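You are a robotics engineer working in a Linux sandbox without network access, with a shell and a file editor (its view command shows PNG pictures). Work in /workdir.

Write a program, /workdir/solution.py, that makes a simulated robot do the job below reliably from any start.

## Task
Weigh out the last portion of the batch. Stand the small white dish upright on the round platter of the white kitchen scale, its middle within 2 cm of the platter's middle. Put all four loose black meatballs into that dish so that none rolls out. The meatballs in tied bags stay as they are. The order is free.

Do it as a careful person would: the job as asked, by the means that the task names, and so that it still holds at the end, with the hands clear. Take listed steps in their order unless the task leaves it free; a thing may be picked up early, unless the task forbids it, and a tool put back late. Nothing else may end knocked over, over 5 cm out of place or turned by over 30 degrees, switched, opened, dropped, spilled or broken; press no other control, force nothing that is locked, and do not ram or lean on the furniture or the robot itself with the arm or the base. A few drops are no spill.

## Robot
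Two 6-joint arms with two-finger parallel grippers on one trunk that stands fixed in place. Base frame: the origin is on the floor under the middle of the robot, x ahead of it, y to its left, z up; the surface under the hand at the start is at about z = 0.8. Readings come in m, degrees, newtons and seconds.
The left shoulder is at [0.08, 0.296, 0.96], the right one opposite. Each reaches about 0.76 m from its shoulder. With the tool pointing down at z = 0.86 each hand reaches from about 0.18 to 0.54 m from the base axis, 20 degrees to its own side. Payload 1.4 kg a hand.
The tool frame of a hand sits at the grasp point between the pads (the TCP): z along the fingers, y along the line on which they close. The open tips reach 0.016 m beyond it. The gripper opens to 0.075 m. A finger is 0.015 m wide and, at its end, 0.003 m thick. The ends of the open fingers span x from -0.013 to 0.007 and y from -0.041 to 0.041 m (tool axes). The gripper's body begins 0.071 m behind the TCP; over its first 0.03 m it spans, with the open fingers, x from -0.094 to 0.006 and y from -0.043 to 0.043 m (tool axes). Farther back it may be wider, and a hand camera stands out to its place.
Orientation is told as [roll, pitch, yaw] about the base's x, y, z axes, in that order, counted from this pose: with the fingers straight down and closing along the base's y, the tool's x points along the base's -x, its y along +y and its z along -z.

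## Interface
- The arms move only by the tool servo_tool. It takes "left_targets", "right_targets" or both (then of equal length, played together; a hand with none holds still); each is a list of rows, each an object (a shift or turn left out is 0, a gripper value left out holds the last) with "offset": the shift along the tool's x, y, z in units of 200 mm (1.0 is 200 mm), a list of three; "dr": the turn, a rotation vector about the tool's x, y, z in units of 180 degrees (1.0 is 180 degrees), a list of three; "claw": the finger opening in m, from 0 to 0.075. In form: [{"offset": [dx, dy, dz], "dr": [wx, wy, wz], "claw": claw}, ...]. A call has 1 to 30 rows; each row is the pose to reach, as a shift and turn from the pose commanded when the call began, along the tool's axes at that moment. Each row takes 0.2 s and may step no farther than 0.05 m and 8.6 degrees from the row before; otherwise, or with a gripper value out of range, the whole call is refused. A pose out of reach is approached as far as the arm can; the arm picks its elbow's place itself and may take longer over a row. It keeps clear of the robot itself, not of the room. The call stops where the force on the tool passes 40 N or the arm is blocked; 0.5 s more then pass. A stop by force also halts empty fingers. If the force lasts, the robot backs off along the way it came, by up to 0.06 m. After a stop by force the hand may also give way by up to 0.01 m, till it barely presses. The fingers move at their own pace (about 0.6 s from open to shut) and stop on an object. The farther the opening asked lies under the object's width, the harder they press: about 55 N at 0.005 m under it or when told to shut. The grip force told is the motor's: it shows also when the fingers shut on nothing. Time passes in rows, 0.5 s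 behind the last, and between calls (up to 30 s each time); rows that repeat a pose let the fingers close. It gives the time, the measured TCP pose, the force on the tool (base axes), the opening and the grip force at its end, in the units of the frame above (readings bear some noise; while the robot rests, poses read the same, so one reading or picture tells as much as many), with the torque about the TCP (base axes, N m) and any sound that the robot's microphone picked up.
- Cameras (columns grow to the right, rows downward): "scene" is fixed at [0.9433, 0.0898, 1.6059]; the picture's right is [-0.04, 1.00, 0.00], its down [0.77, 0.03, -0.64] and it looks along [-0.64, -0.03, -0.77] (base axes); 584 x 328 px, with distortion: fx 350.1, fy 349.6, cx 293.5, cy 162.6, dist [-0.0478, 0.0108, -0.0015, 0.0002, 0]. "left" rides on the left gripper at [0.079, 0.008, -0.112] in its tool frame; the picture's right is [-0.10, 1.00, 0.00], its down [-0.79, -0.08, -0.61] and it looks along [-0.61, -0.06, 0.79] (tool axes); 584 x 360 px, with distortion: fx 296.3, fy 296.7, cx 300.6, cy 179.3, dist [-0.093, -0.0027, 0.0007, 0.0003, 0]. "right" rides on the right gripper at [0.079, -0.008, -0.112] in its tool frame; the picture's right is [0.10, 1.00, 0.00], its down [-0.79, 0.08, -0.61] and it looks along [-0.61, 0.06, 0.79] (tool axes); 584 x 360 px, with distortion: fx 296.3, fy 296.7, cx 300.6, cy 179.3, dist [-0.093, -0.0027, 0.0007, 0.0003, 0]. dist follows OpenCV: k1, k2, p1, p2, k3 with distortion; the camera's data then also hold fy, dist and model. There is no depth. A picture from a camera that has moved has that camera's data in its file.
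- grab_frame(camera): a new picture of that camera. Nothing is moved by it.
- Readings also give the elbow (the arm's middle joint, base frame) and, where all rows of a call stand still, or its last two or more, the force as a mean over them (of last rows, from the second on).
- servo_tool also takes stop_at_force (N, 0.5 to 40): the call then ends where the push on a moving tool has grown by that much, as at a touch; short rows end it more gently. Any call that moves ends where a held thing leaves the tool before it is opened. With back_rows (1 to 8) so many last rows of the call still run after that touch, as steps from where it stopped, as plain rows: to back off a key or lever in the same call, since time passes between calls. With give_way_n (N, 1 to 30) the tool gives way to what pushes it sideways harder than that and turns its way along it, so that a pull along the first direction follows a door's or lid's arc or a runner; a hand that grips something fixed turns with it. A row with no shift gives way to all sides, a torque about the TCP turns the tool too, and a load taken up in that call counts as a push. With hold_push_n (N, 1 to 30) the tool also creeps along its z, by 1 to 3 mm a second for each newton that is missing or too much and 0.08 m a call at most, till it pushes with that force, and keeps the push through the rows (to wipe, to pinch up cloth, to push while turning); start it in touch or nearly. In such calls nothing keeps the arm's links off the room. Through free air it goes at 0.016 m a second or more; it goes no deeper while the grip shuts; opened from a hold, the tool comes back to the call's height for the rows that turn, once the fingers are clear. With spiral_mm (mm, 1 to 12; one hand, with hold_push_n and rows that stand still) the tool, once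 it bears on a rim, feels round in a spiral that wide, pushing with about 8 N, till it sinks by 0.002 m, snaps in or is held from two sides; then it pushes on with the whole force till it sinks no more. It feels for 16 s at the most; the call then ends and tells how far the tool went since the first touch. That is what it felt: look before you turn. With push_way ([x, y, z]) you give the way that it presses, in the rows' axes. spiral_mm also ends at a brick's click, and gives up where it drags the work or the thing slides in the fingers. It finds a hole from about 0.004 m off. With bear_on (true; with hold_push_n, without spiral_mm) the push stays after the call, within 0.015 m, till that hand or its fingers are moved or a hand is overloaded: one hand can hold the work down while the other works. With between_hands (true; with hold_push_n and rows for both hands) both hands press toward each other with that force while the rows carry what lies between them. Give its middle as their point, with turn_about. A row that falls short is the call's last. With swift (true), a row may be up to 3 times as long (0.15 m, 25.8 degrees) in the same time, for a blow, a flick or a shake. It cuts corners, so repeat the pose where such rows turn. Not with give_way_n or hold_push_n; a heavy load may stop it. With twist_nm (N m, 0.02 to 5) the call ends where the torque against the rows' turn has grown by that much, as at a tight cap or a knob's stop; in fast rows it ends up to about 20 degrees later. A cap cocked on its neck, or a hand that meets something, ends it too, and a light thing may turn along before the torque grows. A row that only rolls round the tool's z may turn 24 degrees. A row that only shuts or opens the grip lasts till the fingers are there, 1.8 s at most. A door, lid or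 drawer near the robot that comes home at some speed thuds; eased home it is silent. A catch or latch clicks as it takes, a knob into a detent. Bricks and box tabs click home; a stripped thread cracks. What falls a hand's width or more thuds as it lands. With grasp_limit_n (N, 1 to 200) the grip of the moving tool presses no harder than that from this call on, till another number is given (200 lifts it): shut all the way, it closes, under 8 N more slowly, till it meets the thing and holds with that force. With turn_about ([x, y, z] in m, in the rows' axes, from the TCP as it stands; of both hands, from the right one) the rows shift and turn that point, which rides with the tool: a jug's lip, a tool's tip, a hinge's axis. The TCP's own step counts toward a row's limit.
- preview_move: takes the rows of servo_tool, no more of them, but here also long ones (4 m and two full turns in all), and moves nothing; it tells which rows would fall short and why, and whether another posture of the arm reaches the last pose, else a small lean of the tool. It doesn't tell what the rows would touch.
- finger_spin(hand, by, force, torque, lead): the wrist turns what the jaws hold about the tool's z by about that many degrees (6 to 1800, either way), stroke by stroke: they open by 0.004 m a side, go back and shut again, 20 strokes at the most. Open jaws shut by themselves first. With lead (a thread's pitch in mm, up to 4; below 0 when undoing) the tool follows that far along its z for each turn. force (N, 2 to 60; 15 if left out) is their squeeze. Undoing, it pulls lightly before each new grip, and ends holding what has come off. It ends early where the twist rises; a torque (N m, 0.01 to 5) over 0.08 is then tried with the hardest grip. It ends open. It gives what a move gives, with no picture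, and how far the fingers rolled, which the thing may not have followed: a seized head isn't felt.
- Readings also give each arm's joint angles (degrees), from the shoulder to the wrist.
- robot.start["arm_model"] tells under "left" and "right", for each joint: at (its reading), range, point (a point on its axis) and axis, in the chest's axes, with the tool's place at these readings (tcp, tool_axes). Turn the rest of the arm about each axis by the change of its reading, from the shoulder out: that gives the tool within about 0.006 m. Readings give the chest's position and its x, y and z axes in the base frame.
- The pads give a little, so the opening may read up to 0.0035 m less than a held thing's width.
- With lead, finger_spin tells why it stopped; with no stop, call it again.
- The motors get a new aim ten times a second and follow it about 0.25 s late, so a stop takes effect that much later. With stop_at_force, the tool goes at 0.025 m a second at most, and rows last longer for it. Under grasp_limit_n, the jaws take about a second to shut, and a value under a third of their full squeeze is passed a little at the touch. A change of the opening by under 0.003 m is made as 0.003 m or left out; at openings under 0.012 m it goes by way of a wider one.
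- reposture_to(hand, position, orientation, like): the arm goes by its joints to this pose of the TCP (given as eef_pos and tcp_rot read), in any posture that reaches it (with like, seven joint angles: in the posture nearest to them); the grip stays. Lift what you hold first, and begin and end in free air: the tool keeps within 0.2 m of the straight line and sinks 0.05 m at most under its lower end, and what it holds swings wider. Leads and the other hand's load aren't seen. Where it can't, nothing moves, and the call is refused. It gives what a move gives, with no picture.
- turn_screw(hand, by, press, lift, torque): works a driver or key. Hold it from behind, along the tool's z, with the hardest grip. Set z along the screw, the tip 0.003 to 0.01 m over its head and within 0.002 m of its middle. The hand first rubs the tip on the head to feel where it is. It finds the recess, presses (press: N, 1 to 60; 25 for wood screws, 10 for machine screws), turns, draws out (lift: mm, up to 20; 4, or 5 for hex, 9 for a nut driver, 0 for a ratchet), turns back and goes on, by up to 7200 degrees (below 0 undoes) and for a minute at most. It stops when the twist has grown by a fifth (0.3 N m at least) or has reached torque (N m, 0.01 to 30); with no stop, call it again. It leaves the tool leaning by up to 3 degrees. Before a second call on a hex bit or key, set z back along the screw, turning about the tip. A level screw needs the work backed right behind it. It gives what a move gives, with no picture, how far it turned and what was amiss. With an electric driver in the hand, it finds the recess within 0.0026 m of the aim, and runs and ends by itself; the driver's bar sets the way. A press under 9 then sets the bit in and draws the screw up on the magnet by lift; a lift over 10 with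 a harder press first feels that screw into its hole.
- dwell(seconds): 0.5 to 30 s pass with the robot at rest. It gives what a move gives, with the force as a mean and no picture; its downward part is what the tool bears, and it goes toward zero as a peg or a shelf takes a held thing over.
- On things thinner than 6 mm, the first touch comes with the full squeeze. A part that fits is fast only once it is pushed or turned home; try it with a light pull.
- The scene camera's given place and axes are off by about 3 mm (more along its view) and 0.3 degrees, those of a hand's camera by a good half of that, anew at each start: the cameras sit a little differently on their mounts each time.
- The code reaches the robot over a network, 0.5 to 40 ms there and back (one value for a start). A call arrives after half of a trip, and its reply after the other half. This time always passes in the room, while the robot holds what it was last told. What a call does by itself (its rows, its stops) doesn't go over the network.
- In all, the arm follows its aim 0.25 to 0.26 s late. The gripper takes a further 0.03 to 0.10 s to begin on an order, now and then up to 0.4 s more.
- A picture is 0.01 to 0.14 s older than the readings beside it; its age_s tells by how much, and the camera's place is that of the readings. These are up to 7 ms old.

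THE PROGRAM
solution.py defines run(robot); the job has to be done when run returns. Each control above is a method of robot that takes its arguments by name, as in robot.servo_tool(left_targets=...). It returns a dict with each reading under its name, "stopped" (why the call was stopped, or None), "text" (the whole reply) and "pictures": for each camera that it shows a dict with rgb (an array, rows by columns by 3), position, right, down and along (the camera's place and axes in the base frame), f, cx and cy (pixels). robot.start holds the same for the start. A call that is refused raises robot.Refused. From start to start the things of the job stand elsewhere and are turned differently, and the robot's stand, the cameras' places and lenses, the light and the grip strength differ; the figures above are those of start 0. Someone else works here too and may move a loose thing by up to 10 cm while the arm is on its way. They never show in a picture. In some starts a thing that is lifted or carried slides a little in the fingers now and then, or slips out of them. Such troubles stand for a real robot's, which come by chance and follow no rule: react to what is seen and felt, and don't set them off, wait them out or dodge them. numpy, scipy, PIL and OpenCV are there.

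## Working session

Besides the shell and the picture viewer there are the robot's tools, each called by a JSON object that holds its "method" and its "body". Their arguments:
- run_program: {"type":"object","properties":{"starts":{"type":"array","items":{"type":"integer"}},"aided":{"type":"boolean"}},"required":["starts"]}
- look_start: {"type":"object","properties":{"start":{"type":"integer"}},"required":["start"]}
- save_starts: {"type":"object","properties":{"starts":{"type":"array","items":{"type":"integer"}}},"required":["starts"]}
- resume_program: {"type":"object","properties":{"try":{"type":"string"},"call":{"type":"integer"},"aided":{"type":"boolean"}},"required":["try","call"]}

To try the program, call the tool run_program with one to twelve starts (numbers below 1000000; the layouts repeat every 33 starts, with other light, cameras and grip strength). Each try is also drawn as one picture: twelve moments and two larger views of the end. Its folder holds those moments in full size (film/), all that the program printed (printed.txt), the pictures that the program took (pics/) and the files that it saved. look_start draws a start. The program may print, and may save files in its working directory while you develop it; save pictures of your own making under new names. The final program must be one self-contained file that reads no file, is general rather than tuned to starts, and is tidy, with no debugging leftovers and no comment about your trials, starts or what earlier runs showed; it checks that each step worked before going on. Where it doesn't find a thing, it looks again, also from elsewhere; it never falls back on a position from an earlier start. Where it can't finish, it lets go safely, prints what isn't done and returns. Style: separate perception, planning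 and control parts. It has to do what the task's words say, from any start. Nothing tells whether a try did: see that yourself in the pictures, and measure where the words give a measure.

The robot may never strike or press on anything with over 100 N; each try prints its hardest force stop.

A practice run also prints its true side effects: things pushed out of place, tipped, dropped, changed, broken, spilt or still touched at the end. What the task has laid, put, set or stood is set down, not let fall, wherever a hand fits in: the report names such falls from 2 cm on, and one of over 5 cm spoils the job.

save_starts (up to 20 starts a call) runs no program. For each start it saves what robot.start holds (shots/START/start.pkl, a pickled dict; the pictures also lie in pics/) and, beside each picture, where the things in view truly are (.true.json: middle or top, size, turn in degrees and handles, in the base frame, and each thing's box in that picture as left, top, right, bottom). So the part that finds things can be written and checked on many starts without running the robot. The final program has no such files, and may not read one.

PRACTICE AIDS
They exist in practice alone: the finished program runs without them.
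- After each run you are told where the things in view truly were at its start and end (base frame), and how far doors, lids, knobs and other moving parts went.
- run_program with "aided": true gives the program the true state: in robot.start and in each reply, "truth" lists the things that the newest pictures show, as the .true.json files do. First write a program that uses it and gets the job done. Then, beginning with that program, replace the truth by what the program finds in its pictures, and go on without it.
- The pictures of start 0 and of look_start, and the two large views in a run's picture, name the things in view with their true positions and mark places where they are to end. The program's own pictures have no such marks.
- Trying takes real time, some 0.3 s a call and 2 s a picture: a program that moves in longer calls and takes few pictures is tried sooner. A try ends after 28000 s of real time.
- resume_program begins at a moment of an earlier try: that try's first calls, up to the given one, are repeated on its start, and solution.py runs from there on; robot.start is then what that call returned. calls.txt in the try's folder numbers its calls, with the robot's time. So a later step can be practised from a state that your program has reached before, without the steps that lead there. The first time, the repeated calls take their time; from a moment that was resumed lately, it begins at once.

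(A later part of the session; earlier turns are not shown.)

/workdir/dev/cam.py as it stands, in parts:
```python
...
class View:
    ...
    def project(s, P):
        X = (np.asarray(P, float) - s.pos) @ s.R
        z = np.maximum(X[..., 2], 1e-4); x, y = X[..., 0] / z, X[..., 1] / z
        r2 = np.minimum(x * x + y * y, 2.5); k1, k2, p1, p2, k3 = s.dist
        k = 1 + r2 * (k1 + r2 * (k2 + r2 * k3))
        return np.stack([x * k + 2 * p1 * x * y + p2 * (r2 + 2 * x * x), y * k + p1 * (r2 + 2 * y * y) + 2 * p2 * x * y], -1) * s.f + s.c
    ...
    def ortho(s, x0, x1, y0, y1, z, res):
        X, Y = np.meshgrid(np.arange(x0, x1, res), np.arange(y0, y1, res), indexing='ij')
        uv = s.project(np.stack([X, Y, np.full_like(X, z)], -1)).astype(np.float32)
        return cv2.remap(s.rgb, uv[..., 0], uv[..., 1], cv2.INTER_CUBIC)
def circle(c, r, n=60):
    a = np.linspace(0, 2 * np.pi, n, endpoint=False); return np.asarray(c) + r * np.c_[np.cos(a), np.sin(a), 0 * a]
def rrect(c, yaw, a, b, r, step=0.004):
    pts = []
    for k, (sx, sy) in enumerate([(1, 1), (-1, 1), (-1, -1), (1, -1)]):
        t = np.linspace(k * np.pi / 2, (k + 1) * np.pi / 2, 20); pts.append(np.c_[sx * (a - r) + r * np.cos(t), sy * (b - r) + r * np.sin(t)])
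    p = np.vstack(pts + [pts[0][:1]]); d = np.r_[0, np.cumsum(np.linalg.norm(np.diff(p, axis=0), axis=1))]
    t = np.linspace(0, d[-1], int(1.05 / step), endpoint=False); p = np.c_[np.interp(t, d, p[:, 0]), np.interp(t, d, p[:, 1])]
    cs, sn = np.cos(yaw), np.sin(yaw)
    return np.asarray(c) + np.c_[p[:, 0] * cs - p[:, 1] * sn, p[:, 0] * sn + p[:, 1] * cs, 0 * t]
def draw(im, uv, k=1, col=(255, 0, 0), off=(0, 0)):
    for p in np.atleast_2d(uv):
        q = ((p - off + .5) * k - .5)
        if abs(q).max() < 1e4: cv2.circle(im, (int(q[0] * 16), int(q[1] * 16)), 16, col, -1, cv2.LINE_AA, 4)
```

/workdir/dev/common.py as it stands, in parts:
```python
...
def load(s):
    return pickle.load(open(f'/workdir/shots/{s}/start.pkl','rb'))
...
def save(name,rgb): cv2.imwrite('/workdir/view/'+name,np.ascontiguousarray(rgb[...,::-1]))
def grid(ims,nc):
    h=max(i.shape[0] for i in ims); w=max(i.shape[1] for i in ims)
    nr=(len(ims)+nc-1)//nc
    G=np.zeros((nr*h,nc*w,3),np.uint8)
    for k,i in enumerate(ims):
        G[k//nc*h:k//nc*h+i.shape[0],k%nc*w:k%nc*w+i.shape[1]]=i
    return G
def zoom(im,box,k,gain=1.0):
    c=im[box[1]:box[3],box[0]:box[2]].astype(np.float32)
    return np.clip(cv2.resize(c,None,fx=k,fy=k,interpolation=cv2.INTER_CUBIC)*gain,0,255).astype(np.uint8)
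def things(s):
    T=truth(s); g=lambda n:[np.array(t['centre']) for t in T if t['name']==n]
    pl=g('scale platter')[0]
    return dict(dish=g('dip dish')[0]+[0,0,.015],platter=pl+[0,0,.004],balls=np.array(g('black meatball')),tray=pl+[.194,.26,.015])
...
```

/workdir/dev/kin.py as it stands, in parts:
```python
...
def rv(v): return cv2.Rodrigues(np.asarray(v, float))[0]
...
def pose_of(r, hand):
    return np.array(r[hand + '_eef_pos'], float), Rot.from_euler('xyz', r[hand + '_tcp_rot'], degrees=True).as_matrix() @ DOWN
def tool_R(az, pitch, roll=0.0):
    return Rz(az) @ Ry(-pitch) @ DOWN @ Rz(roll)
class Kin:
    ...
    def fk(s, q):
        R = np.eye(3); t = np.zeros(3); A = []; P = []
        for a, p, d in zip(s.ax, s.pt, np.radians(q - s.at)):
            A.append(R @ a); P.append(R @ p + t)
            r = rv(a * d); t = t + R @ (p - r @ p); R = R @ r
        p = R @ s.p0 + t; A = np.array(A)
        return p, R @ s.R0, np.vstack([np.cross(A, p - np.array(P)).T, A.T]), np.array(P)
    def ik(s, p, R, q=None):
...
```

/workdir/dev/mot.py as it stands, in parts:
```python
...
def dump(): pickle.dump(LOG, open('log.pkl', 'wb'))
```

View /workdir/view/a.png

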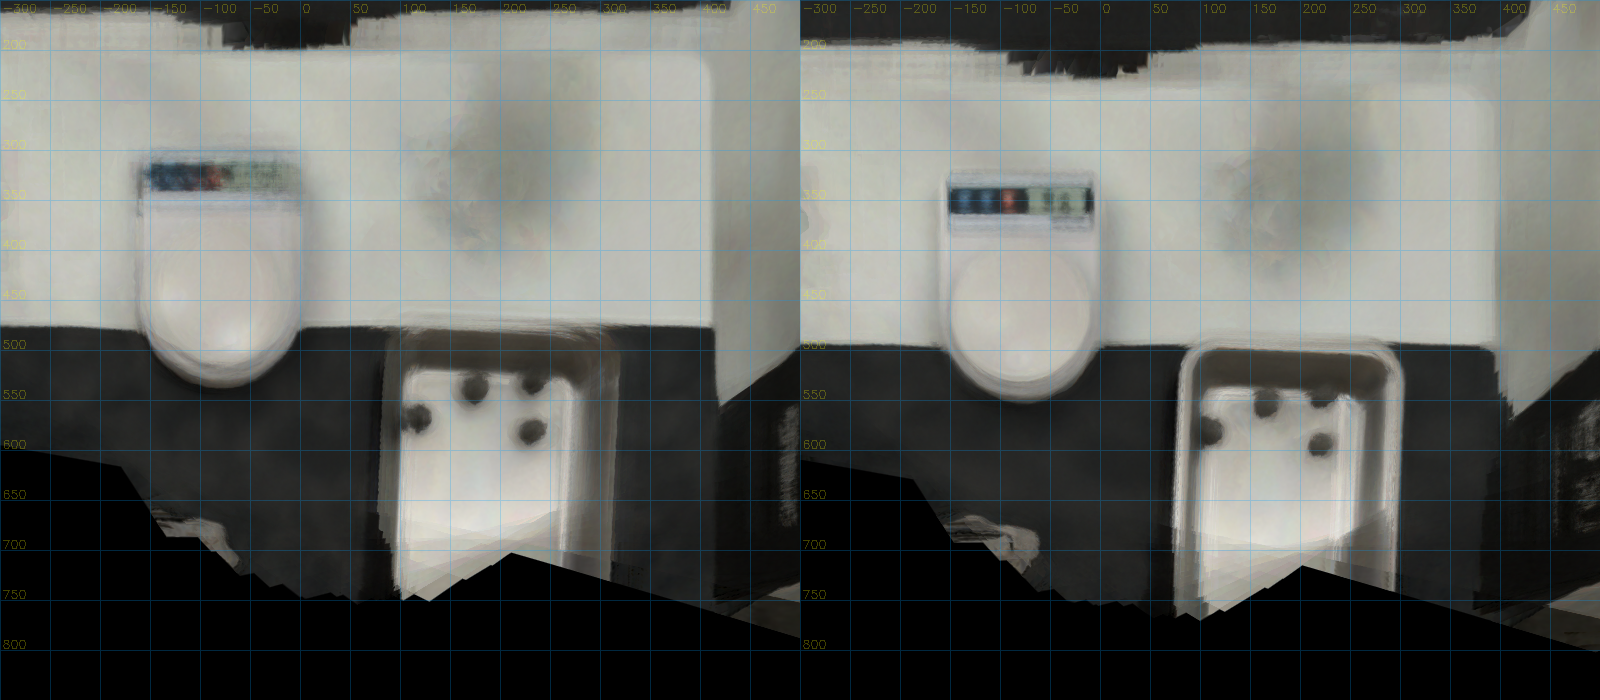

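View /workdir/view/b.png

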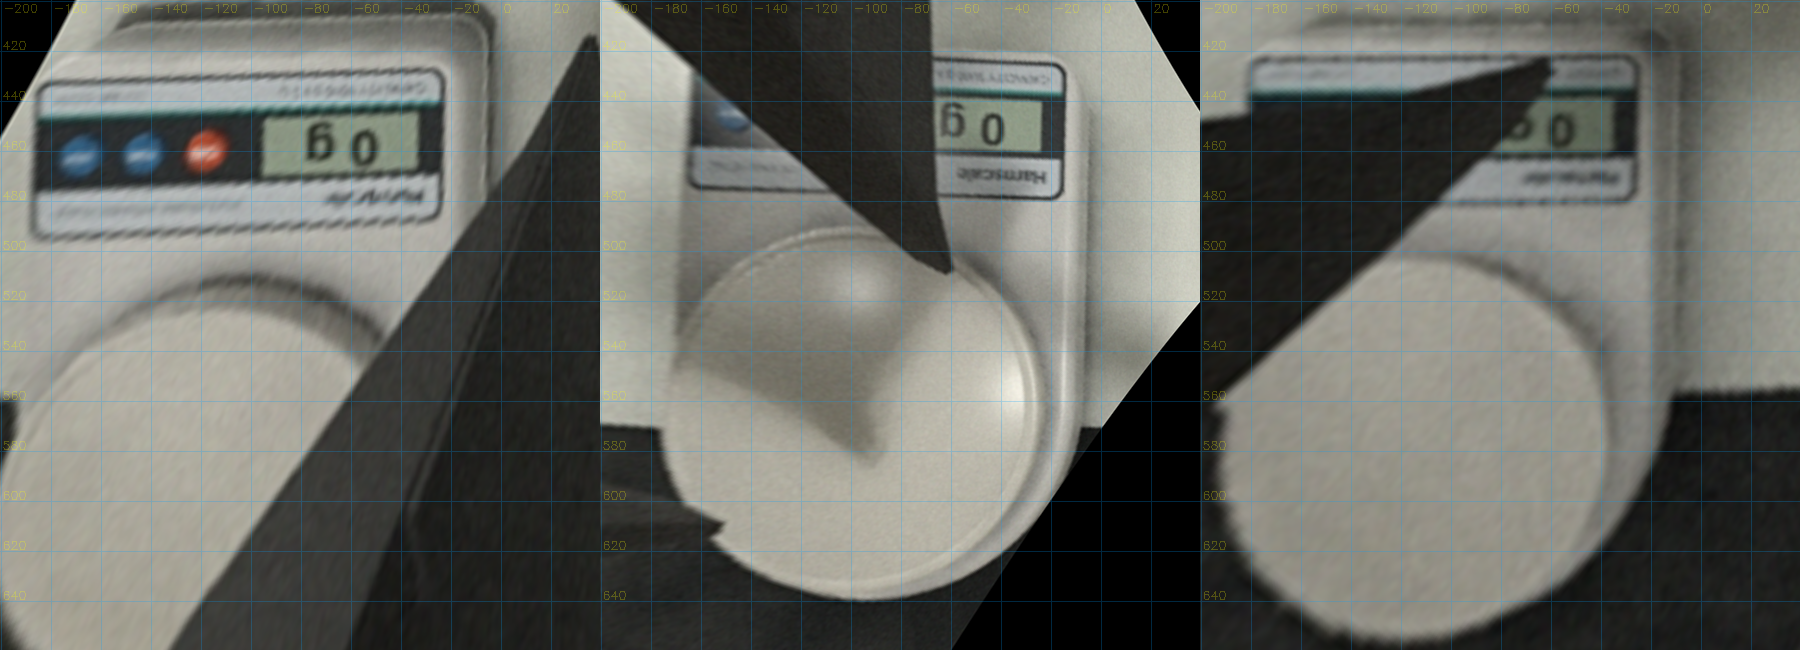

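```bash
cd /workdir/dev; cat > ba.py <<'E'
from common import *; from cam import *; from kin import *
from scipy.ndimage import map_coordinates
from scipy.optimize import least_squares
import copy,sys
np.set_printoptions(precision=2,suppress=True,linewidth=170)
G0=dict(ta=.1625,tb=.11,tr=.035,tz=.847,tyaw=-3.,tx=0.,ty=0.,ia=.15,ib=.0975,ir=.025,iz=.846,m0=.477,m1=.477,s0=-.128,s1=-.103,sz=.828,pr=.0685,pz=.837,dr=.042,dz=.8295)
def tang(P,closed=True):
    t=np.roll(P,-1,0)-np.roll(P,1,0) if closed else np.gradient(P,axis=0)
    return t/np.linalg.norm(t,axis=1)[:,None]
def model(G,T):
    o=T['platter']-[.465,-.08,.838]; out=[]
    c=T['tray']+[G['tx'],G['ty'],0]
    def add(P,sign,closed,k): t=tang(P,closed); out.append((P,np.c_[t[:,1],-t[:,0],0*t[:,0]],np.full(len(P),sign),np.full(len(P),k)))
    add(rrect((c[0],c[1],G['tz']),np.radians(G['tyaw']),G['ta'],G['tb'],G['tr'],.006),1,True,0)
    add(rrect((c[0],c[1],G['iz']),np.radians(G['tyaw']),G['ia'],G['ib'],G['ir'],.012),0,True,1)
    for y in (np.linspace(-.4,-.19,20),np.linspace(.01,.39,40)):
        add(np.c_[np.interp(y,[-.4,.4],[G['m0'],G['m1']]),y,.8+0*y]+o,1,False,2)
    y=np.linspace(-.07,.07,20); p=T['platter']
    add(np.c_[p[0]+G['s0']+0*y,p[1]+y,G['sz']+0*y],1,False,3); add(np.c_[p[0]+G['s1']+0*y,p[1]+y,G['sz']+0*y],-1,False,3)
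    add(circle((p[0],p[1],G['pz']),G['pr'],60),1,True,4)
    add(circle((*T['dish'][:2],G['dz']),G['dr'],50),0,True,5)
    return [np.concatenate(x) for x in zip(*out)]
MASK=np.zeros((360,584),np.uint8)
cv2.fillPoly(MASK,[np.array([(219,135),(234,155),(234,297),(296,294),(296,266),(378,256),(364,135),(374,122),(484,212),(520,265),(460,360),(160,360),(94,272),(108,248)])],1)
def moved(v,x,piv):
    w=copy.copy(v); r=rv(x[3:]); w.pos=piv+x[:3]+r@(v.pos-piv); w.R=r@v.R; return w
def visible(v,P):
    uv=v.project(P); z=(P-v.pos)@v.R[:,2]; ok=(z>.03)&(uv[:,0]>3)&(uv[:,0]<580)&(uv[:,1]>3)&(uv[:,1]<356)
    u=np.clip(uv,0,[583,359]).astype(int); return ok&(MASK[u[:,1],u[:,0]]==0)
def normals(v,P,N):
    uv=v.project(P); t=v.project(P+1e-3*np.c_[-N[:,1],N[:,0],N[:,2]])-uv; n=np.c_[t[:,1],-t[:,0]]; n/=np.linalg.norm(n,axis=1)[:,None]+1e-9
    return uv,n*np.sign(np.sum(n*(v.project(P+1e-3*N)-uv),1))[:,None]
def grads(v,s):
    g=np.log(cv2.GaussianBlur(v.rgb.astype(np.float32).mean(2),(0,0),s)+15); return cv2.Sobel(g,-1,1,0,scale=s/8),cv2.Sobel(g,-1,0,1,scale=s/8)
SIG=np.r_[[.01]*3,np.radians([3,3,3])]
def coarse(v,piv,M,rng):
    P,N,S,K=M; ok=visible(v,P); P,N,S=P[ok],N[ok],S[ok]; _,n=normals(v,P,N)
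    mu=np.zeros(6); C=np.diag(SIG**2)
    for s in (6,5,4,3,3,2,2,1.5,1.5,1):
        gx,gy=grads(v,s); X=rng.multivariate_normal(mu,C,1500); X[0]=mu
        Rm=Rot.from_rotvec(X[:,3:]).as_matrix(); Q=np.einsum('kji,knj->kni',Rm,P[None]-piv-X[:,None,:3])+piv
        uv=v.project(Q).astype(np.float32); a=[cv2.remap(g,uv[...,0],uv[...,1],cv2.INTER_LINEAR) for g in(gx,gy)]
        g=-(a[0]*n[:,0]+a[1]*n[:,1]); sc=np.where(S==0,.6*np.tanh(abs(g)/.08),np.tanh(g*S/.12)).sum(1)-1.0*((X/SIG)**2).sum(1)
        e=X[np.argsort(-sc)[:60]]; mu=e.mean(0); C=np.cov(e.T)*1.3
    return mu
def match(v,M,reach):
    P,N,S,K=M; i=np.where(visible(v,P))[0]; uv,n=normals(v,P[i],N[i]); gx,gy=grads(v,.8)
    d=np.arange(-reach,reach+.01,.25); q=(uv[:,None]+d[None,:,None]*n[:,None]).astype(np.float32)
    g=-(cv2.remap(gx,q[...,0],q[...,1],cv2.INTER_CUBIC)*n[:,:1]+cv2.remap(gy,q[...,0],q[...,1],cv2.INTER_CUBIC)*n[:,1:])
    g=np.where(S[i,None]==0,abs(g),g*S[i,None]); k=g.argmax(1); w=g.max(1); ok=(k>0)&(k<len(d)-1)&(w>.02)
    return i[ok],(uv+d[k][:,None]*n)[ok],n[ok],np.tanh(w[ok]/.08)
def res(v,x,piv,P,m): return np.sum((moved(v,x,piv).project(P[m[0]])-m[1])*m[2],1)*m[3]
def refine(f,M,reaches=(6,4,3)):
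    for reach in reaches:
        f['m']=m=match(moved(f['v'],f['x'],f['p']),M,reach)
        r=least_squares(lambda x:np.r_[res(f['v'],x,f['p'],M[0],m),x/SIG*.7],f['x'],loss='cauchy',f_scale=1.,x_scale=SIG); f['x']=r.x; f['sd']=np.sqrt(np.diag(np.linalg.inv(r.jac.T@r.jac+np.diag(.01/SIG**2))))
if __name__=='__main__':
    rng=np.random.default_rng(0); F=[]; G=dict(G0)
    for s in (4,6,8,11):
        T=things(s)
        for tag,cam,r,rd in pickle.load(open(f'../runs/005_start{s}/log.pkl','rb')):
            v=View(r['pictures'][cam]); p,R=pose_of(rd,'left'); f=dict(s=s,tag=tag,v=v,p=p,R=R,T=T,q=np.array(rd['left_joint angles'])[[0,1,3,4,5,6]])
            M=model(G,T); f['x']=coarse(v,p,M,rng); refine(f,M); F.append(f)
    keys=list(G); sc=np.array([1. if k=='tyaw' else .005 for k in keys]); g0=np.array([G0[k] for k in keys])
    for it in range(6):
        g=np.array([G[k] for k in keys]); H=np.diag(9/sc**2); b=9*(g-g0)/sc**2
        for f in F:
            fun=lambda g,x:res(f['v'],x,f['p'],model(dict(zip(keys,g)),f['T'])[0],f['m']); r0=fun(g,f['x']); w=1/np.sqrt(1+r0**2)
            Jg=np.array([(fun(g+np.eye(len(g))[k]*sc*.01,f['x'])-r0)/(sc[k]*.01) for k in range(len(g))]).T*w[:,None]
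            Jx=np.array([(fun(g,f['x']+np.eye(6)[k]*1e-5)-r0)/1e-5 for k in range(6)]).T*w[:,None]
            A=np.linalg.inv(Jx.T@Jx+np.diag(.5/SIG**2)); B=Jg.T@Jx; H+=Jg.T@Jg-B@A@B.T; b+=Jg.T@(r0*w)-B@A@(Jx.T@(r0*w)+.5*f['x']/SIG**2)
        G=dict(zip(keys,g-np.linalg.solve(H,b)))
        for f in F: refine(f,model(G,f['T']),(4,3))
    print({k:round(float(x),4) for k,x in G.items()})
    for f in F: print(f['s'],'%5s'%f['tag'],np.round(f['x'][:3]*1e3,1),np.round(np.degrees(f['x'][3:]),1),' sd %.1f %.1f'%(f['sd'][:3].max()*1e3,np.degrees(f['sd'][3:].max())),len(f['m'][0]),'%.2f'%np.median(abs(res(f['v'],f['x'],f['p'],model(G,f['T'])[0],f['m']))))
    pickle.dump((G,F),open('ba.pkl','wb'))
E
time python3 ba.py
```

```text
{'ta': 0.1628, 'tb': 0.1113, 'tr': 0.0415, 'tz': 0.846, 'tyaw': -2.7744, 'tx': -0.0003, 'ty': 0.0007, 'ia': 0.1502, 'ib': 0.0977, 'ir': 0.0293, 'iz': 0.8479, 'm0': 0.4775, 'm1': 0.4767, 's0': -0.129, 's1': -0.1025, 'sz': 0.8286, 'pr': 0.0697, 'pz': 0.8377, 'dr': 0.0419, 'dz': 0.8287}
4     a [ 0.9 -7.9 -0.1] [-1.4 -4.   0.6]  sd 0.8 0.1 274 0.25
4  dish [ 2.  -6.7  3.3] [-0.8 -3.7  0.4]  sd 0.6 0.2 269 0.26
4 dishr [ 1.6 -3.2  3.8] [-0.6 -3.3  0.4]  sd 1.1 0.4 143 0.36
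4    t0 [ 0.5 -6.1  3. ] [-0.7 -3.7  0.4]  sd 0.4 0.1 247 0.27
4   b0h [ 0.4 -5.2  5.4] [-0.4 -3.8  0.6]  sd 0.5 0.2 185 0.31
4   b0l [ 0.7 -4.4  6.1] [-0.4 -3.6  0.6]  sd 0.4 0.1 181 0.27
4   b1h [-0.1 -3.6  6.1] [-0.8 -3.9  0.9]  sd 0.8 0.2 160 0.30
4   b1l [-0.7 -5.5  4.9] [-0.6 -3.6  0.6]  sd 0.7 0.2 154 0.34
4   b2h [ 1.5 -3.9  6.7] [ 0.5 -3.9  0.5]  sd 0.7 0.3 154 0.28
4   b2l [ 0.4 -2.1  6.6] [-0.  -3.7  0.7]  sd 0.5 0.2 158 0.26
4   b3h [-2.1 -6.9  8.4] [ 1.5 -3.6  0.4]  sd 2.6 0.5 138 0.27
4   b3l [-89.   -7.    5.2] [ 5.2 -5.7 -0.7]  sd 1.9 0.5 82 0.27
4 troll [-1.1 -6.8  2.5] [-1.  -3.5  0.6]  sd 0.4 0.1 191 0.28
4    s0 [  1.5 -11.4   4.3] [-0.9 -2.7  0.9]  sd 0.8 0.3 183 0.33
4    s1 [ -1.  -14.2   3.5] [-0.3 -3.4  1.5]  sd 5.4 1.6 52 0.18
4    s2 [-1.5 -9.   5.3] [-1.6 -3.   1. ]  sd 0.8 0.5 63 0.14
4    s3 [ -7.3 -13.5   3.7] [-1.9 -3.8  0.6]  sd 1.2 0.7 63 0.25
4    s4 [-2.2 -6.7  3.6] [-1.4 -3.3  0.4]  sd 0.8 0.2 123 0.40
4   end [ 0.5 -9.   0.9] [-1.4 -3.9  0.3]  sd 0.6 0.1 262 0.25
6     a [ 2.7  8.8 -3. ] [2.7 3.1 2.5]  sd 1.0 0.2 285 0.27
6  dish [-0.5  7.8 -3.1] [2.2 3.9 2.2]  sd 0.4 0.2 287 0.25
6 dishr [-0.3  8.1 -3.2] [2.3 4.2 2. ]  sd 0.5 0.3 157 0.31
6    t0 [-2.8  4.9 -8.1] [1.2 4.4 2. ]  sd 0.4 0.1 245 0.23
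6   b0h [-4.7  4.4 -9.5] [0.7 4.3 2.1]  sd 0.5 0.2 187 0.28
6   b0l [-4.9  4.7 -9.1] [0.8 4.4 2.1]  sd 0.5 0.2 184 0.32
6   b1h [  1.3  -1.  -23.5] [ 2.2 -7.1 10.9]  sd 3.1 0.4 103 0.26
6   b1l [ -4.1   5.2 -12.6] [0.8 4.4 2. ]  sd 0.8 0.3 143 0.29
6   b2h [-5.1  2.5 -8. ] [0.6 4.3 2.2]  sd 0.5 0.2 170 0.36
6   b2l [-4.7  3.  -8.5] [0.3 4.5 2.2]  sd 0.4 0.2 134 0.41
6   b3h [-4.5 -0.2 -9.7] [0.9 4.4 1.9]  sd 1.4 0.3 130 0.24
6   b3l [-5.7  0.5 -9.5] [0.9 4.4 2.1]  sd 0.9 0.4 115 0.24
6 troll [ -3.6   9.1 -12.3] [1.3 4.4 2.3]  sd 0.4 0.2 205 0.27
6    s0 [  0.4  12.  -10.7] [2.9 4.  2.3]  sd 0.6 0.2 209 0.27
6    s1 [  2.3  15.1 -15.3] [2.5 4.1 2. ]  sd 0.9 0.3 100 0.25
6    s2 [ -0.4  12.3 -11.9] [4.5 3.6 3.8]  sd 0.5 0.3 63 0.30
6    s3 [  5.9  -4.4 -11.5] [10.8  3.8 -2.2]  sd 1.7 1.2 54 0.34
6    s4 [  1.4  11.2 -11.7] [2.6 3.7 2.1]  sd 0.4 0.1 132 0.25
6   end [-1.   7.8 -4. ] [2.3 3.8 2.1]  sd 0.5 0.2 322 0.24
8     a [5.  7.9 0.1] [2.5 1.  0.3]  sd 0.9 0.2 225 0.25
8  dish [3.5 6.8 0.1] [2.4 1.2 0.2]  sd 0.7 0.1 185 0.30
8 dishr [ 1.9  8.9 -0.8] [2.5 1.3 0.3]  sd 0.7 0.2 148 0.39
8    t0 [ 0.6  3.  -4.8] [1.9 2.2 0.8]  sd 0.5 0.1 196 0.23
8   b0h [-0.4  2.4 -5.3] [1.8 2.2 0.9]  sd 0.9 0.3 178 0.29
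8   b0l [-0.5  2.3 -5.2] [1.8 2.2 0.9]  sd 0.7 0.2 170 0.25
8   b1h [  7.7   9.2 -15.5] [-2.7  5.9 -2.1]  sd 1.8 0.4 106 0.42
8   b1l [  4.7   0.3 -22. ] [-7.   0.3  4.2]  sd 2.1 0.4 110 0.34
8   b2h [-1.3  2.2 -4.8] [1.5 2.3 0.7]  sd 0.5 0.2 164 0.26
8   b2l [-1.3  2.5 -3.9] [1.4 2.3 0.7]  sd 0.4 0.2 159 0.23
8   b3h [ 1.6  0.6 -6.7] [1.7 2.6 0.8]  sd 2.8 0.4 144 0.25
8   b3l [-0.5  1.5 -6.2] [1.6 2.4 0.8]  sd 3.3 0.4 127 0.24
8 troll [ 0.9  3.  -7. ] [1.6 2.4 1. ]  sd 0.5 0.2 163 0.27
8    s0 [ 3.7  7.8 -5.6] [2.7 1.6 1. ]  sd 0.6 0.2 192 0.30
8    s1 [ 6.7  6.7 -8.3] [3.1 2.  1.5]  sd 2.8 0.8 88 0.23
8    s2 [ 1.6  6.2 -6.5] [4.1 0.6 2.9]  sd 0.7 0.2 72 0.49
8    s3 [ 3.4  8.5 -5.3] [2.5 1.1 0.7]  sd 0.8 0.4 68 0.23
8    s4 [ 2.2  7.9 -8.7] [2.8 1.7 0.8]  sd 0.5 0.1 152 0.30
8   end [ 1.7  5.6 -2. ] [2.2 1.5 0.4]  sd 0.5 0.1 298 0.24
11     a [-3.6 -4.9 -0.3] [-2.6 -2.8  1.5]  sd 0.8 0.2 247 0.27
11  dish [-1.9 -4.6  1.2] [-2.5 -3.   1. ]  sd 0.4 0.1 281 0.24
11 dishr [-2.4 -3.2  3.9] [-2.1 -2.5  0.8]  sd 0.5 0.2 187 0.27
11    t0 [-2.8 -2.4  1.3] [-2. -3.  1.]  sd 0.4 0.1 268 0.24
11   b0h [-2.  -2.6  3.6] [-1.5 -3.   0.9]  sd 0.6 0.2 181 0.43
11   b0l [-1.9 -2.   3.8] [-1.6 -3.1  0.7]  sd 0.5 0.2 173 0.30
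11   b1h [-2.6 -0.2  3.5] [-1.9 -2.7  1.1]  sd 0.7 0.2 160 0.25
11   b1l [-3.7 -3.1  2.8] [-1.5 -3.   0.8]  sd 0.7 0.3 146 0.24
11   b2h [15.6  9.2 -5.2] [-5.6  1.9 -4.7]  sd 1.4 0.6 86 0.29
11   b2l [ 6.1  6.2 -5.6] [-6.6  1.4 -2.2]  sd 0.8 0.2 113 0.59
11   b3h [14.9  2.4  1.4] [-2.   4.2 -6.6]  sd 4.4 0.6 80 0.24
11   b3l [-8.3  3.1 -4.7] [-4.1  2.5 -7.3]  sd 1.0 0.4 79 0.40
11 troll [-2.3 -0.6 -0.8] [-2.7 -2.8  1.4]  sd 0.4 0.2 199 0.29
11    s0 [-2.  -6.6  3.8] [-2.1 -1.5  1.5]  sd 0.7 0.2 202 0.33
11    s1 [ -5.4 -16.9   1. ] [ 0.8 -3.2  3. ]  sd 5.1 1.7 55 0.27
11    s2 [-4.6 -3.5  4.5] [-3.  -1.8  1.2]  sd 0.9 0.6 60 0.23
11    s3 [-5.4 -3.8  2.9] [-4.1 -1.7  1.1]  sd 1.1 0.5 63 0.22
11    s4 [-4.  -6.2  5.2] [-2.3 -1.9  0.9]  sd 0.6 0.1 147 0.38
11   end [-2.9 -4.7  1. ] [-2.5 -3.   1. ]  sd 0.5 0.1 313 0.26
real	0m53.315s
user	0m51.171s
sys	0m3.279s
```

```bash
cd /workdir/dev; cat > errfit.py <<'E'
from ba import *
G,F=pickle.load(open('ba.pkl','rb'))
def basis(K,q,kind):
    p,R,J,P=K.fk(q); B=[J*np.pi/180]; sig=[[1,1.5,2,3,1.5,1.5]]
    if 'T' in kind: B.append(np.block([[R*1e-3,np.zeros((3,3))],[np.zeros((3,3)),R*np.pi/180]])); sig.append([2,2,2,.3,.3,.3])
    if 'S' in kind:
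        h=lambda a,b:np.linalg.norm((a-b)[:2])*np.sign((a-b)[:2]@(p-P[0])[:2])
        B.append(np.c_[J[:,1]*(h(P[2],P[1])+h(P[4],P[1]))/2,J[:,2]*h(P[4],P[2]),J[:,3]*h(p,P[3])]*np.pi/180); sig.append([3,3,3])
    if 'B' in kind: B.append(np.block([[np.eye(3)*1e-3],[np.zeros((3,3))]])); sig.append([5,5,5])
    return np.hstack(B),np.concatenate(sig)
for kind in ('','T','TS','TB','TSB'):
  print('==',kind)
  for s in (4,6,8,11):
    K=Kin(load(s),'left'); Fs=[f for f in F if f['s']==s and len(f['m'][0])>146]
    A=[];b=[]
    for f in Fs:
        B,sig=basis(K,f['q'],kind); w=1/np.r_[[.001]*3,np.radians([.3]*3)]; A.append(B*w[:,None]); b.append(f['x']*w)
    A=np.vstack(A); b=np.concatenate(b); x=np.linalg.solve(A.T@A+np.diag(1/sig**2),A.T@b); r=(b-A@x).reshape(-1,6)
    print(s,len(Fs),'rms mm',r[:,:3].std(0),'deg',r[:,3:].std(0)*.3,x)
    if kind=='TS' and s in(4,6):
        for f,e in zip(Fs,r): print('      ',f['tag'],e[:3],e[3:]*.3)
E
python3 errfit.py
```

```text
== 
4 12 rms mm [2.32 2.86 2.62] deg [0.32 0.28 0.15] [ 0.85 -2.84  4.18 -4.5   0.98  1.2 ]
6 10 rms mm [1.2  2.8  1.69] deg [0.2  0.21 0.15] [-0.56  4.42 -6.8   6.55  0.63  1.5 ]
8 12 rms mm [1.51 3.03 1.46] deg [0.22 0.22 0.11] [-0.01  2.05 -3.13  3.11  1.62 -0.04]
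11 11 rms mm [2.44 2.68 2.67] deg [0.35 0.3  0.24] [ 0.05 -3.15  4.72 -4.29 -0.89  1.39]
== T
4 12 rms mm [1.48 2.49 1.64] deg [0.33 0.3  0.19] [ 0.37 -1.27  2.44 -3.53  0.55  0.74  1.08 -3.33 -4.9  -0.44 -1.18  0.03]
6 10 rms mm [1.06 2.76 1.36] deg [0.25 0.24 0.14] [-0.45  3.44 -5.05  5.64  0.69  1.55 -2.27  1.02  0.67  0.05  0.34 -0.08]
8 12 rms mm [1.41 2.3  0.88] deg [0.24 0.22 0.1 ] [ 0.18  1.38 -2.16  3.09  1.75  0.14 -4.05  1.65  1.88  0.12  0.1  -0.03]
11 11 rms mm [1.78 2.03 1.66] deg [0.34 0.3  0.29] [-0.23 -1.84  2.77 -3.22 -1.21  1.05  3.95 -1.51 -1.4  -0.28 -0.89 -0.02]
== TS
4 12 rms mm [1.37 2.39 1.5 ] deg [0.29 0.33 0.18] [ 0.38 -2.65  2.96 -3.82  0.46  0.75  0.79 -2.94 -2.59 -0.52 -0.98  0.02  2.57 -0.35  6.07]
       a [-0.87 -1.27 -2.37] [-0.08 -0.22  0.15]
       dish [ 2.11 -1.96  2.02] [-0.02  0.36 -0.1 ]
       t0 [-2.8   0.73 -1.42] [-0.23 -0.06 -0.14]
       b0h [-1.72  1.12  0.38] [-0.15 -0.32 -0.08]
       b0l [0.37 1.44 0.83] [-0.13 -0.19 -0.1 ]
       b1h [-1.13  2.97  0.17] [-0.23 -0.66  0.15]
       b1l [-2.51  1.28 -0.71] [-0.14 -0.27 -0.13]
       b2h [-0.6   1.91  1.96] [ 0.36 -0.31 -0.16]
       b2l [-0.05  3.48  1.48] [-0.14 -0.26  0.03]
       troll [-2.26 -3.24 -2.39] [ 0.48 -0.61  0.36]
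       s0 [ 0.63 -3.79 -0.4 ] [0.67 0.57 0.31]
       end [-0.46 -2.85 -1.59] [-0.14 -0.14 -0.19]
6 10 rms mm [1.05 2.76 1.31] deg [0.24 0.23 0.14] [-0.45  3.68 -4.19  5.75  0.68  1.55 -2.09  1.09  0.78  0.05  0.32 -0.08 -0.35 -3.61  1.33]
       a [ 2.78  2.99 -1.83] [ 0.03 -0.44  0.32]
       dish [-0.48  1.92  0.23] [0.06 0.14 0.01]
       dishr [-0.13  0.51  2.43] [ 0.41  0.2  -0.14]
       t0 [ 0.69 -2.46  0.54] [-0.08  0.15 -0.17]
       b0h [-0.23 -3.09  0.8 ] [-0.12  0.04 -0.1 ]
       b0l [-0.09 -2.88  1.09] [-0.12  0.1  -0.14]
       b2h [ 0.05 -4.26  1.06] [ 0.07 -0.06  0.04]
       troll [ 1.9   2.45 -1.46] [-0.4   0.5  -0.06]
       s0 [ 1.82  3.83 -1.66] [0.47 0.33 0.12]
       end [0.94 0.81 0.06] [ 0.02  0.1  -0.04]
8 12 rms mm [1.42 2.28 0.88] deg [0.24 0.18 0.11] [ 0.18  0.9  -1.6   2.98  1.74  0.14 -4.13  1.62  2.29  0.11  0.14 -0.03  1.02 -1.34  0.63]
11 11 rms mm [1.63 2.02 1.22] deg [0.28 0.27 0.27] [-0.23 -3.77  2.87 -3.35 -1.2   1.06  3.61 -1.57  1.27 -0.3  -0.67 -0.02  4.43  0.69  4.51]
== TB
4 12 rms mm [0.81 0.84 1.13] deg [0.27 0.27 0.16] [ -0.11   0.02  -0.22  -3.17   0.73   0.24  -1.34  -0.12  -1.97  -0.08  -0.31  -0.01 -13.96  -3.26  -0.77]
6 10 rms mm [1.04 0.83 1.05] deg [0.15 0.19 0.16] [-0.33  0.78  0.05  3.83  0.62  1.69  0.06 -0.85 -3.61 -0.05 -0.18 -0.05 13.2  -1.81 -1.1 ]
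8 12 rms mm [0.78 0.86 0.89] deg [0.16 0.15 0.13] [ 0.29  0.22  0.15  2.45  1.65  0.24 -1.56  0.99 -2.99  0.04 -0.32 -0.03  9.88 -1.32 -1.28]
11 11 rms mm [0.66 0.97 1.05] deg [0.25 0.29 0.26] [ -0.4   -0.03  -0.22  -2.68  -1.13   0.87   0.72   0.34  -0.83  -0.22  -0.37  -0.04 -12.81   1.04  -0.64]
== TSB
4 12 rms mm [0.76 0.81 1.04] deg [0.27 0.26 0.15] [ -0.13  -0.98   0.51  -3.26   0.67   0.23  -1.51  -0.05  -1.41  -0.13  -0.21  -0.01   1.83  -1.35   2.32 -13.31  -3.55  -1.82]
6 10 rms mm [0.88 0.77 1.02] deg [0.15 0.17 0.16] [-0.27  0.7   0.06  3.71  0.57  1.74  0.28 -0.73 -2.56 -0.11 -0.15 -0.06 -0.26  0.32  3.97 13.71 -1.42 -0.91]
8 12 rms mm [0.76 0.81 0.87] deg [0.13 0.07 0.12] [ 0.29 -0.47  0.36  2.27  1.62  0.24 -1.46  0.98 -1.85 -0.   -0.27 -0.03  0.95  0.26  2.73 10.4  -1.44 -1.61]
11 11 rms mm [0.54 0.98 0.95] deg [0.24 0.23 0.25] [ -0.49  -1.45   0.23  -2.6   -1.16   0.78   0.71   0.39   0.1   -0.25  -0.28  -0.04   2.65  -0.35   2.34 -11.59  -0.22  -2.38]
```

```bash
cd /workdir; ls dev runs; cd dev; python3 -c "
from common import *; from cam import *
ims=[]
for s in range(33):
    v=View(load(s)['pictures']['scene']); T=things(s); d=T['dish']
    ims.append(v.ortho(d[0]-.075,d[0]+.075,d[1]-.075,d[1]+.075,.829,.001))
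for s in range(33):
    v=View(load(s)['pictures']['scene']); T=things(s); d=T['platter']
    ims.append(v.ortho(d[0]-.18,d[0]+.12,d[1]-.15,d[1]+.15,.834,.002))
save('a.png',grid(ims,11))
"
```

```text
dev:
ba.pkl
ba.py
cam.py
common.py
e1.py
e2.py
e3.py
errfit.py
kin.py
mot.py

runs:
003_start0
004_start0
005_start11
005_start4
005_start6
005_start8
```

View /workdir/view/a.png

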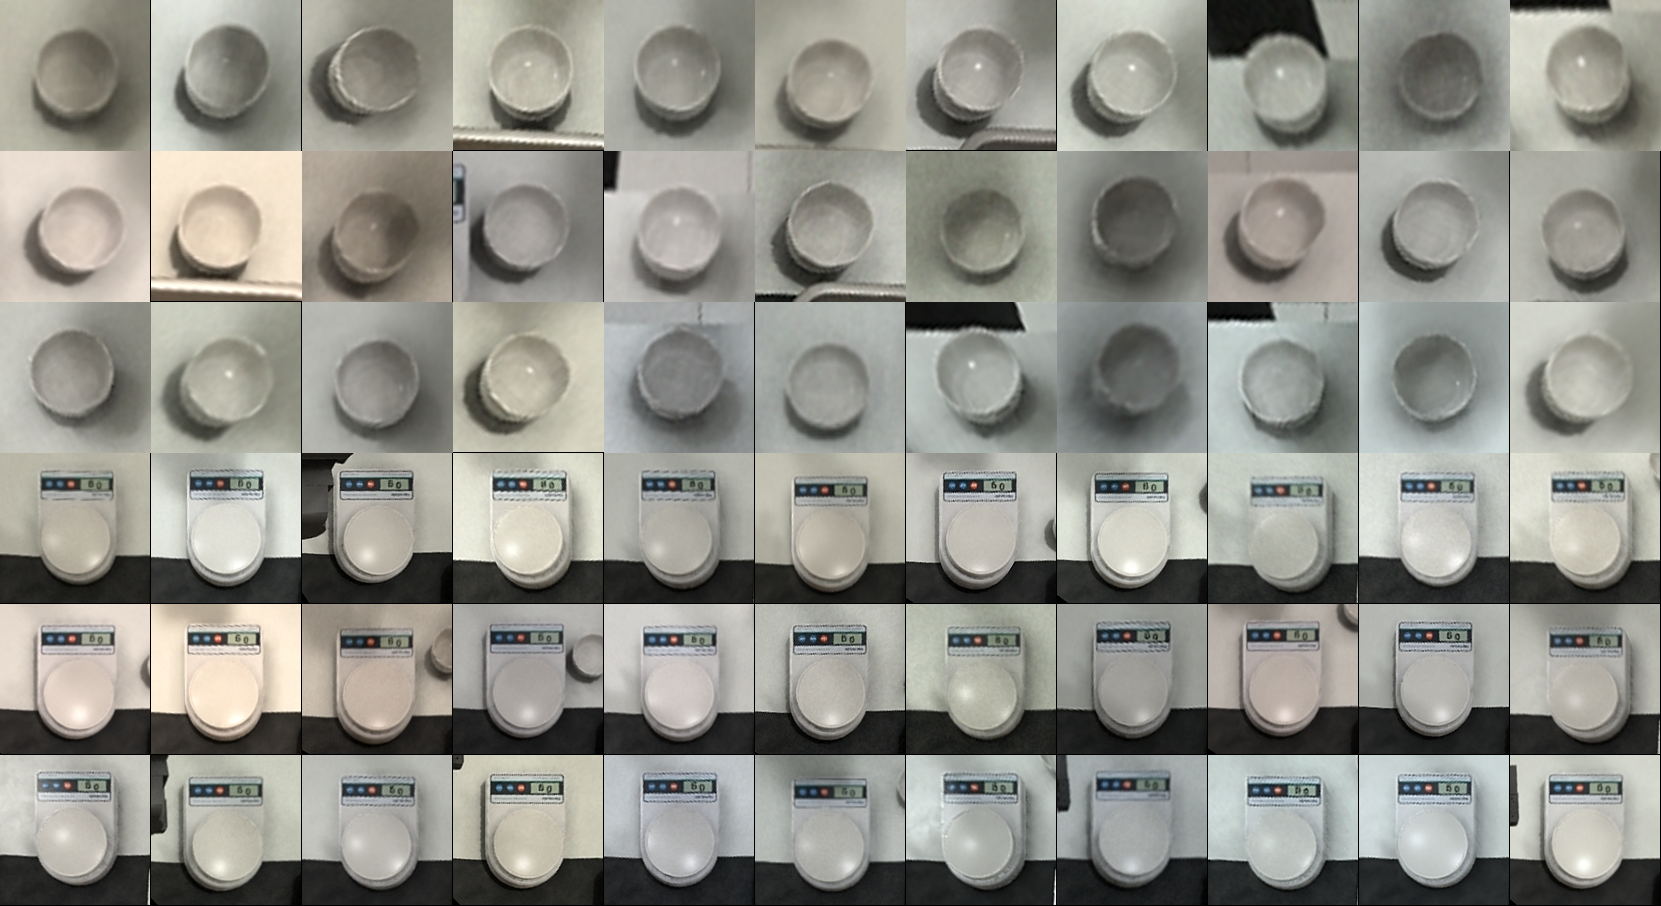

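```bash
cd /workdir/dev; python3 -c "
from common import *; from kin import *
np.set_printoptions(precision=2,suppress=True,linewidth=170)
for s in (4,6,8,11):
    K=Kin(load(s),'left'); J=pickle.load(open(f'../runs/005_start{s}/joints.pkl','rb'))
    E=np.array([q-m for q0,q,m,r in J]); T=np.array([-K.fk(m)[2].T@np.r_[r['left_contact_force'],r['left_wrist_torque']] for q0,q,m,r in J]); ok=np.array([m[2]>50 for q0,q,m,r in J])
    print(s,ok.sum(),end=' ')
    for j in range(6):
        a,b=np.polyfit(T[ok,j],E[ok,j],1); print('| %.2f %.2f r%.2f t%.2f'%(a,b,(E[ok,j]-a*T[ok,j]-b).std(),abs(T[:,j]).max()),end=' ')
    print()
import re
K=Kin(load(0),'left'); R=tool_R(-13,30)
for l in open('../runs/004_start0/printed.txt').read().split('\n')[:70]:
    m=re.findall(r'\[([^\]]*)\]',l)
    if l.startswith('left cmd'):
        c,e,_,F,q=[np.array(x.split(),float) for x in m[:5]]; qc,_=K.ik(c,R); print(qc-q,(-K.fk(q)[2][:3].T@F)[:4])
" | awk 'NR<5||NR%2==0'
python3 - <<'E'
import sys; sys.path.insert(0,'/workdir/dev')
from common import *; from cam import *; from ba import *
np.set_printoptions(precision=4,suppress=True)
# dish profile from the low side view: silhouette points -> radius at height
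L={(t,c):r['pictures'][c] for t,c,r in pickle.load(open('/workdir/runs/003_start0/log.pkl','rb'))}
v=View(L['dish3','left']); T=things(0); G,_=pickle.load(open('/workdir/dev/ba.pkl','rb'))
M=model(G,T); k=M[3]==5; M=[m[k] for m in M]; f=dict(v=v,p=T['dish'],x=np.zeros(6)); refine(f,M,(6,4,3,3)); w=moved(v,f['x'],f['p'])
b=(220,80,390,200); im=zoom(v.rgb,b,6,1.4)
for r,z in[(.042,.029),(.040,.023),(.037,.017),(.033,.011),(.028,.006),(.021,.002),(.018,0)]: draw(im,w.project(circle((*T['dish'][:2],.8+z),r,70)),6,off=b[:2])
save('a.png',im)
E
```

```text
4 10 | 0.00 -0.12 r0.12 t0.49 | -0.19 -0.30 r0.56 t1.56 | 0.17 -0.05 r0.27 t3.25 | 0.10 -0.10 r0.20 t2.85 | 0.38 -0.03 r0.19 t0.17 | -1.06 -0.12 r0.21 t0.20 
6 3 | -0.98 -0.08 r0.06 t0.40 | -0.10 0.67 r0.13 t1.85 | 0.52 0.07 r0.16 t3.51 | -2.03 -0.25 r0.30 t3.37 | 2.39 -0.14 r0.06 t0.22 | 6.10 -0.07 r0.09 t0.19 
8 3 | 2.66 0.78 r0.04 t0.66 | -0.96 0.36 r0.69 t1.77 | 0.21 -0.63 r0.76 t2.75 | 0.03 0.25 r0.48 t2.53 | 3.45 -0.50 r0.16 t0.31 | 1.80 -0.05 r0.05 t0.28 
11 15 | 0.26 0.00 r0.18 t0.46 | -0.19 -0.27 r0.73 t1.61 | 0.20 0.03 r0.39 t2.47 | 0.11 -0.18 r0.31 t1.86 | 0.20 -0.01 r0.12 t0.21 | 0.60 -0.06 r0.29 t0.17 
[ 0.08  0.72  0.37 -0.7  -0.1  -0.4 ] [-0.41  1.2   0.99  0.45]
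[ 0.08  0.66 -0.48  0.11 -0.1  -0.4 ] [-0.02 -0.81 -1.55 -1.3 ]
[ 0.08  0.64 -0.81  0.56 -0.1  -0.4 ] [-0.45 -1.02 -1.96 -1.66]
[ 0.08  0.56  0.42 -0.39 -0.1  -0.4 ] [-0.39  0.38  0.25  0.07]
[ 0.08  0.62  0.57 -0.5  -0.1  -0.4 ] [-0.42  1.14  0.77  0.24]
[ 0.08  0.62  0.75 -0.58 -0.1  -0.3 ] [0.22 1.15 0.62 0.07]
[ 0.08  0.52 -0.33  0.1  -0.1  -0.3 ] [-0.1  -0.77 -1.82 -1.6 ]
[ 0.03  0.75 -0.52  0.36 -0.18 -0.33] [ 0.11 -1.44 -2.55 -2.13]
[-0.03  1.13 -1.03  0.59 -0.16 -0.37] [-0.19 -1.31 -2.2  -1.85]
[ 0.03 -0.85  0.68 -0.44 -0.08 -0.33] [0.12 0.81 1.74 1.56]
[ 0.08 -0.98  0.47 -0.6  -0.   -0.2 ] [-0.    0.7   1.95  1.8 ]
[ 0.14 -0.99  0.5  -0.52 -0.02 -0.06] [0.46 0.44 1.84 1.76]
[ 0.08  0.72 -0.03  0.   -0.   -0.2 ] [-0.02 -0.61 -1.59 -1.45]
[-0.07  0.28  0.75 -0.35 -0.13 -0.37] [0.47 0.52 0.61 0.4 ]
[-0.13 -0.12  0.48 -0.47 -0.16 -0.34] [-0.58  1.05  1.85  1.47]
[ 0.23  0.18  0.05 -0.35  0.07  0.13] [ 0.43 -1.65 -2.88 -2.3 ]
[ 0.28  0.62 -0.23 -0.1   0.4   0.3 ] [-0.35 -0.91 -1.86 -1.58]
[ 0.34  0.58 -0.07 -0.02  0.42  0.37] [ 0.5  -0.66 -1.91 -1.78]
```

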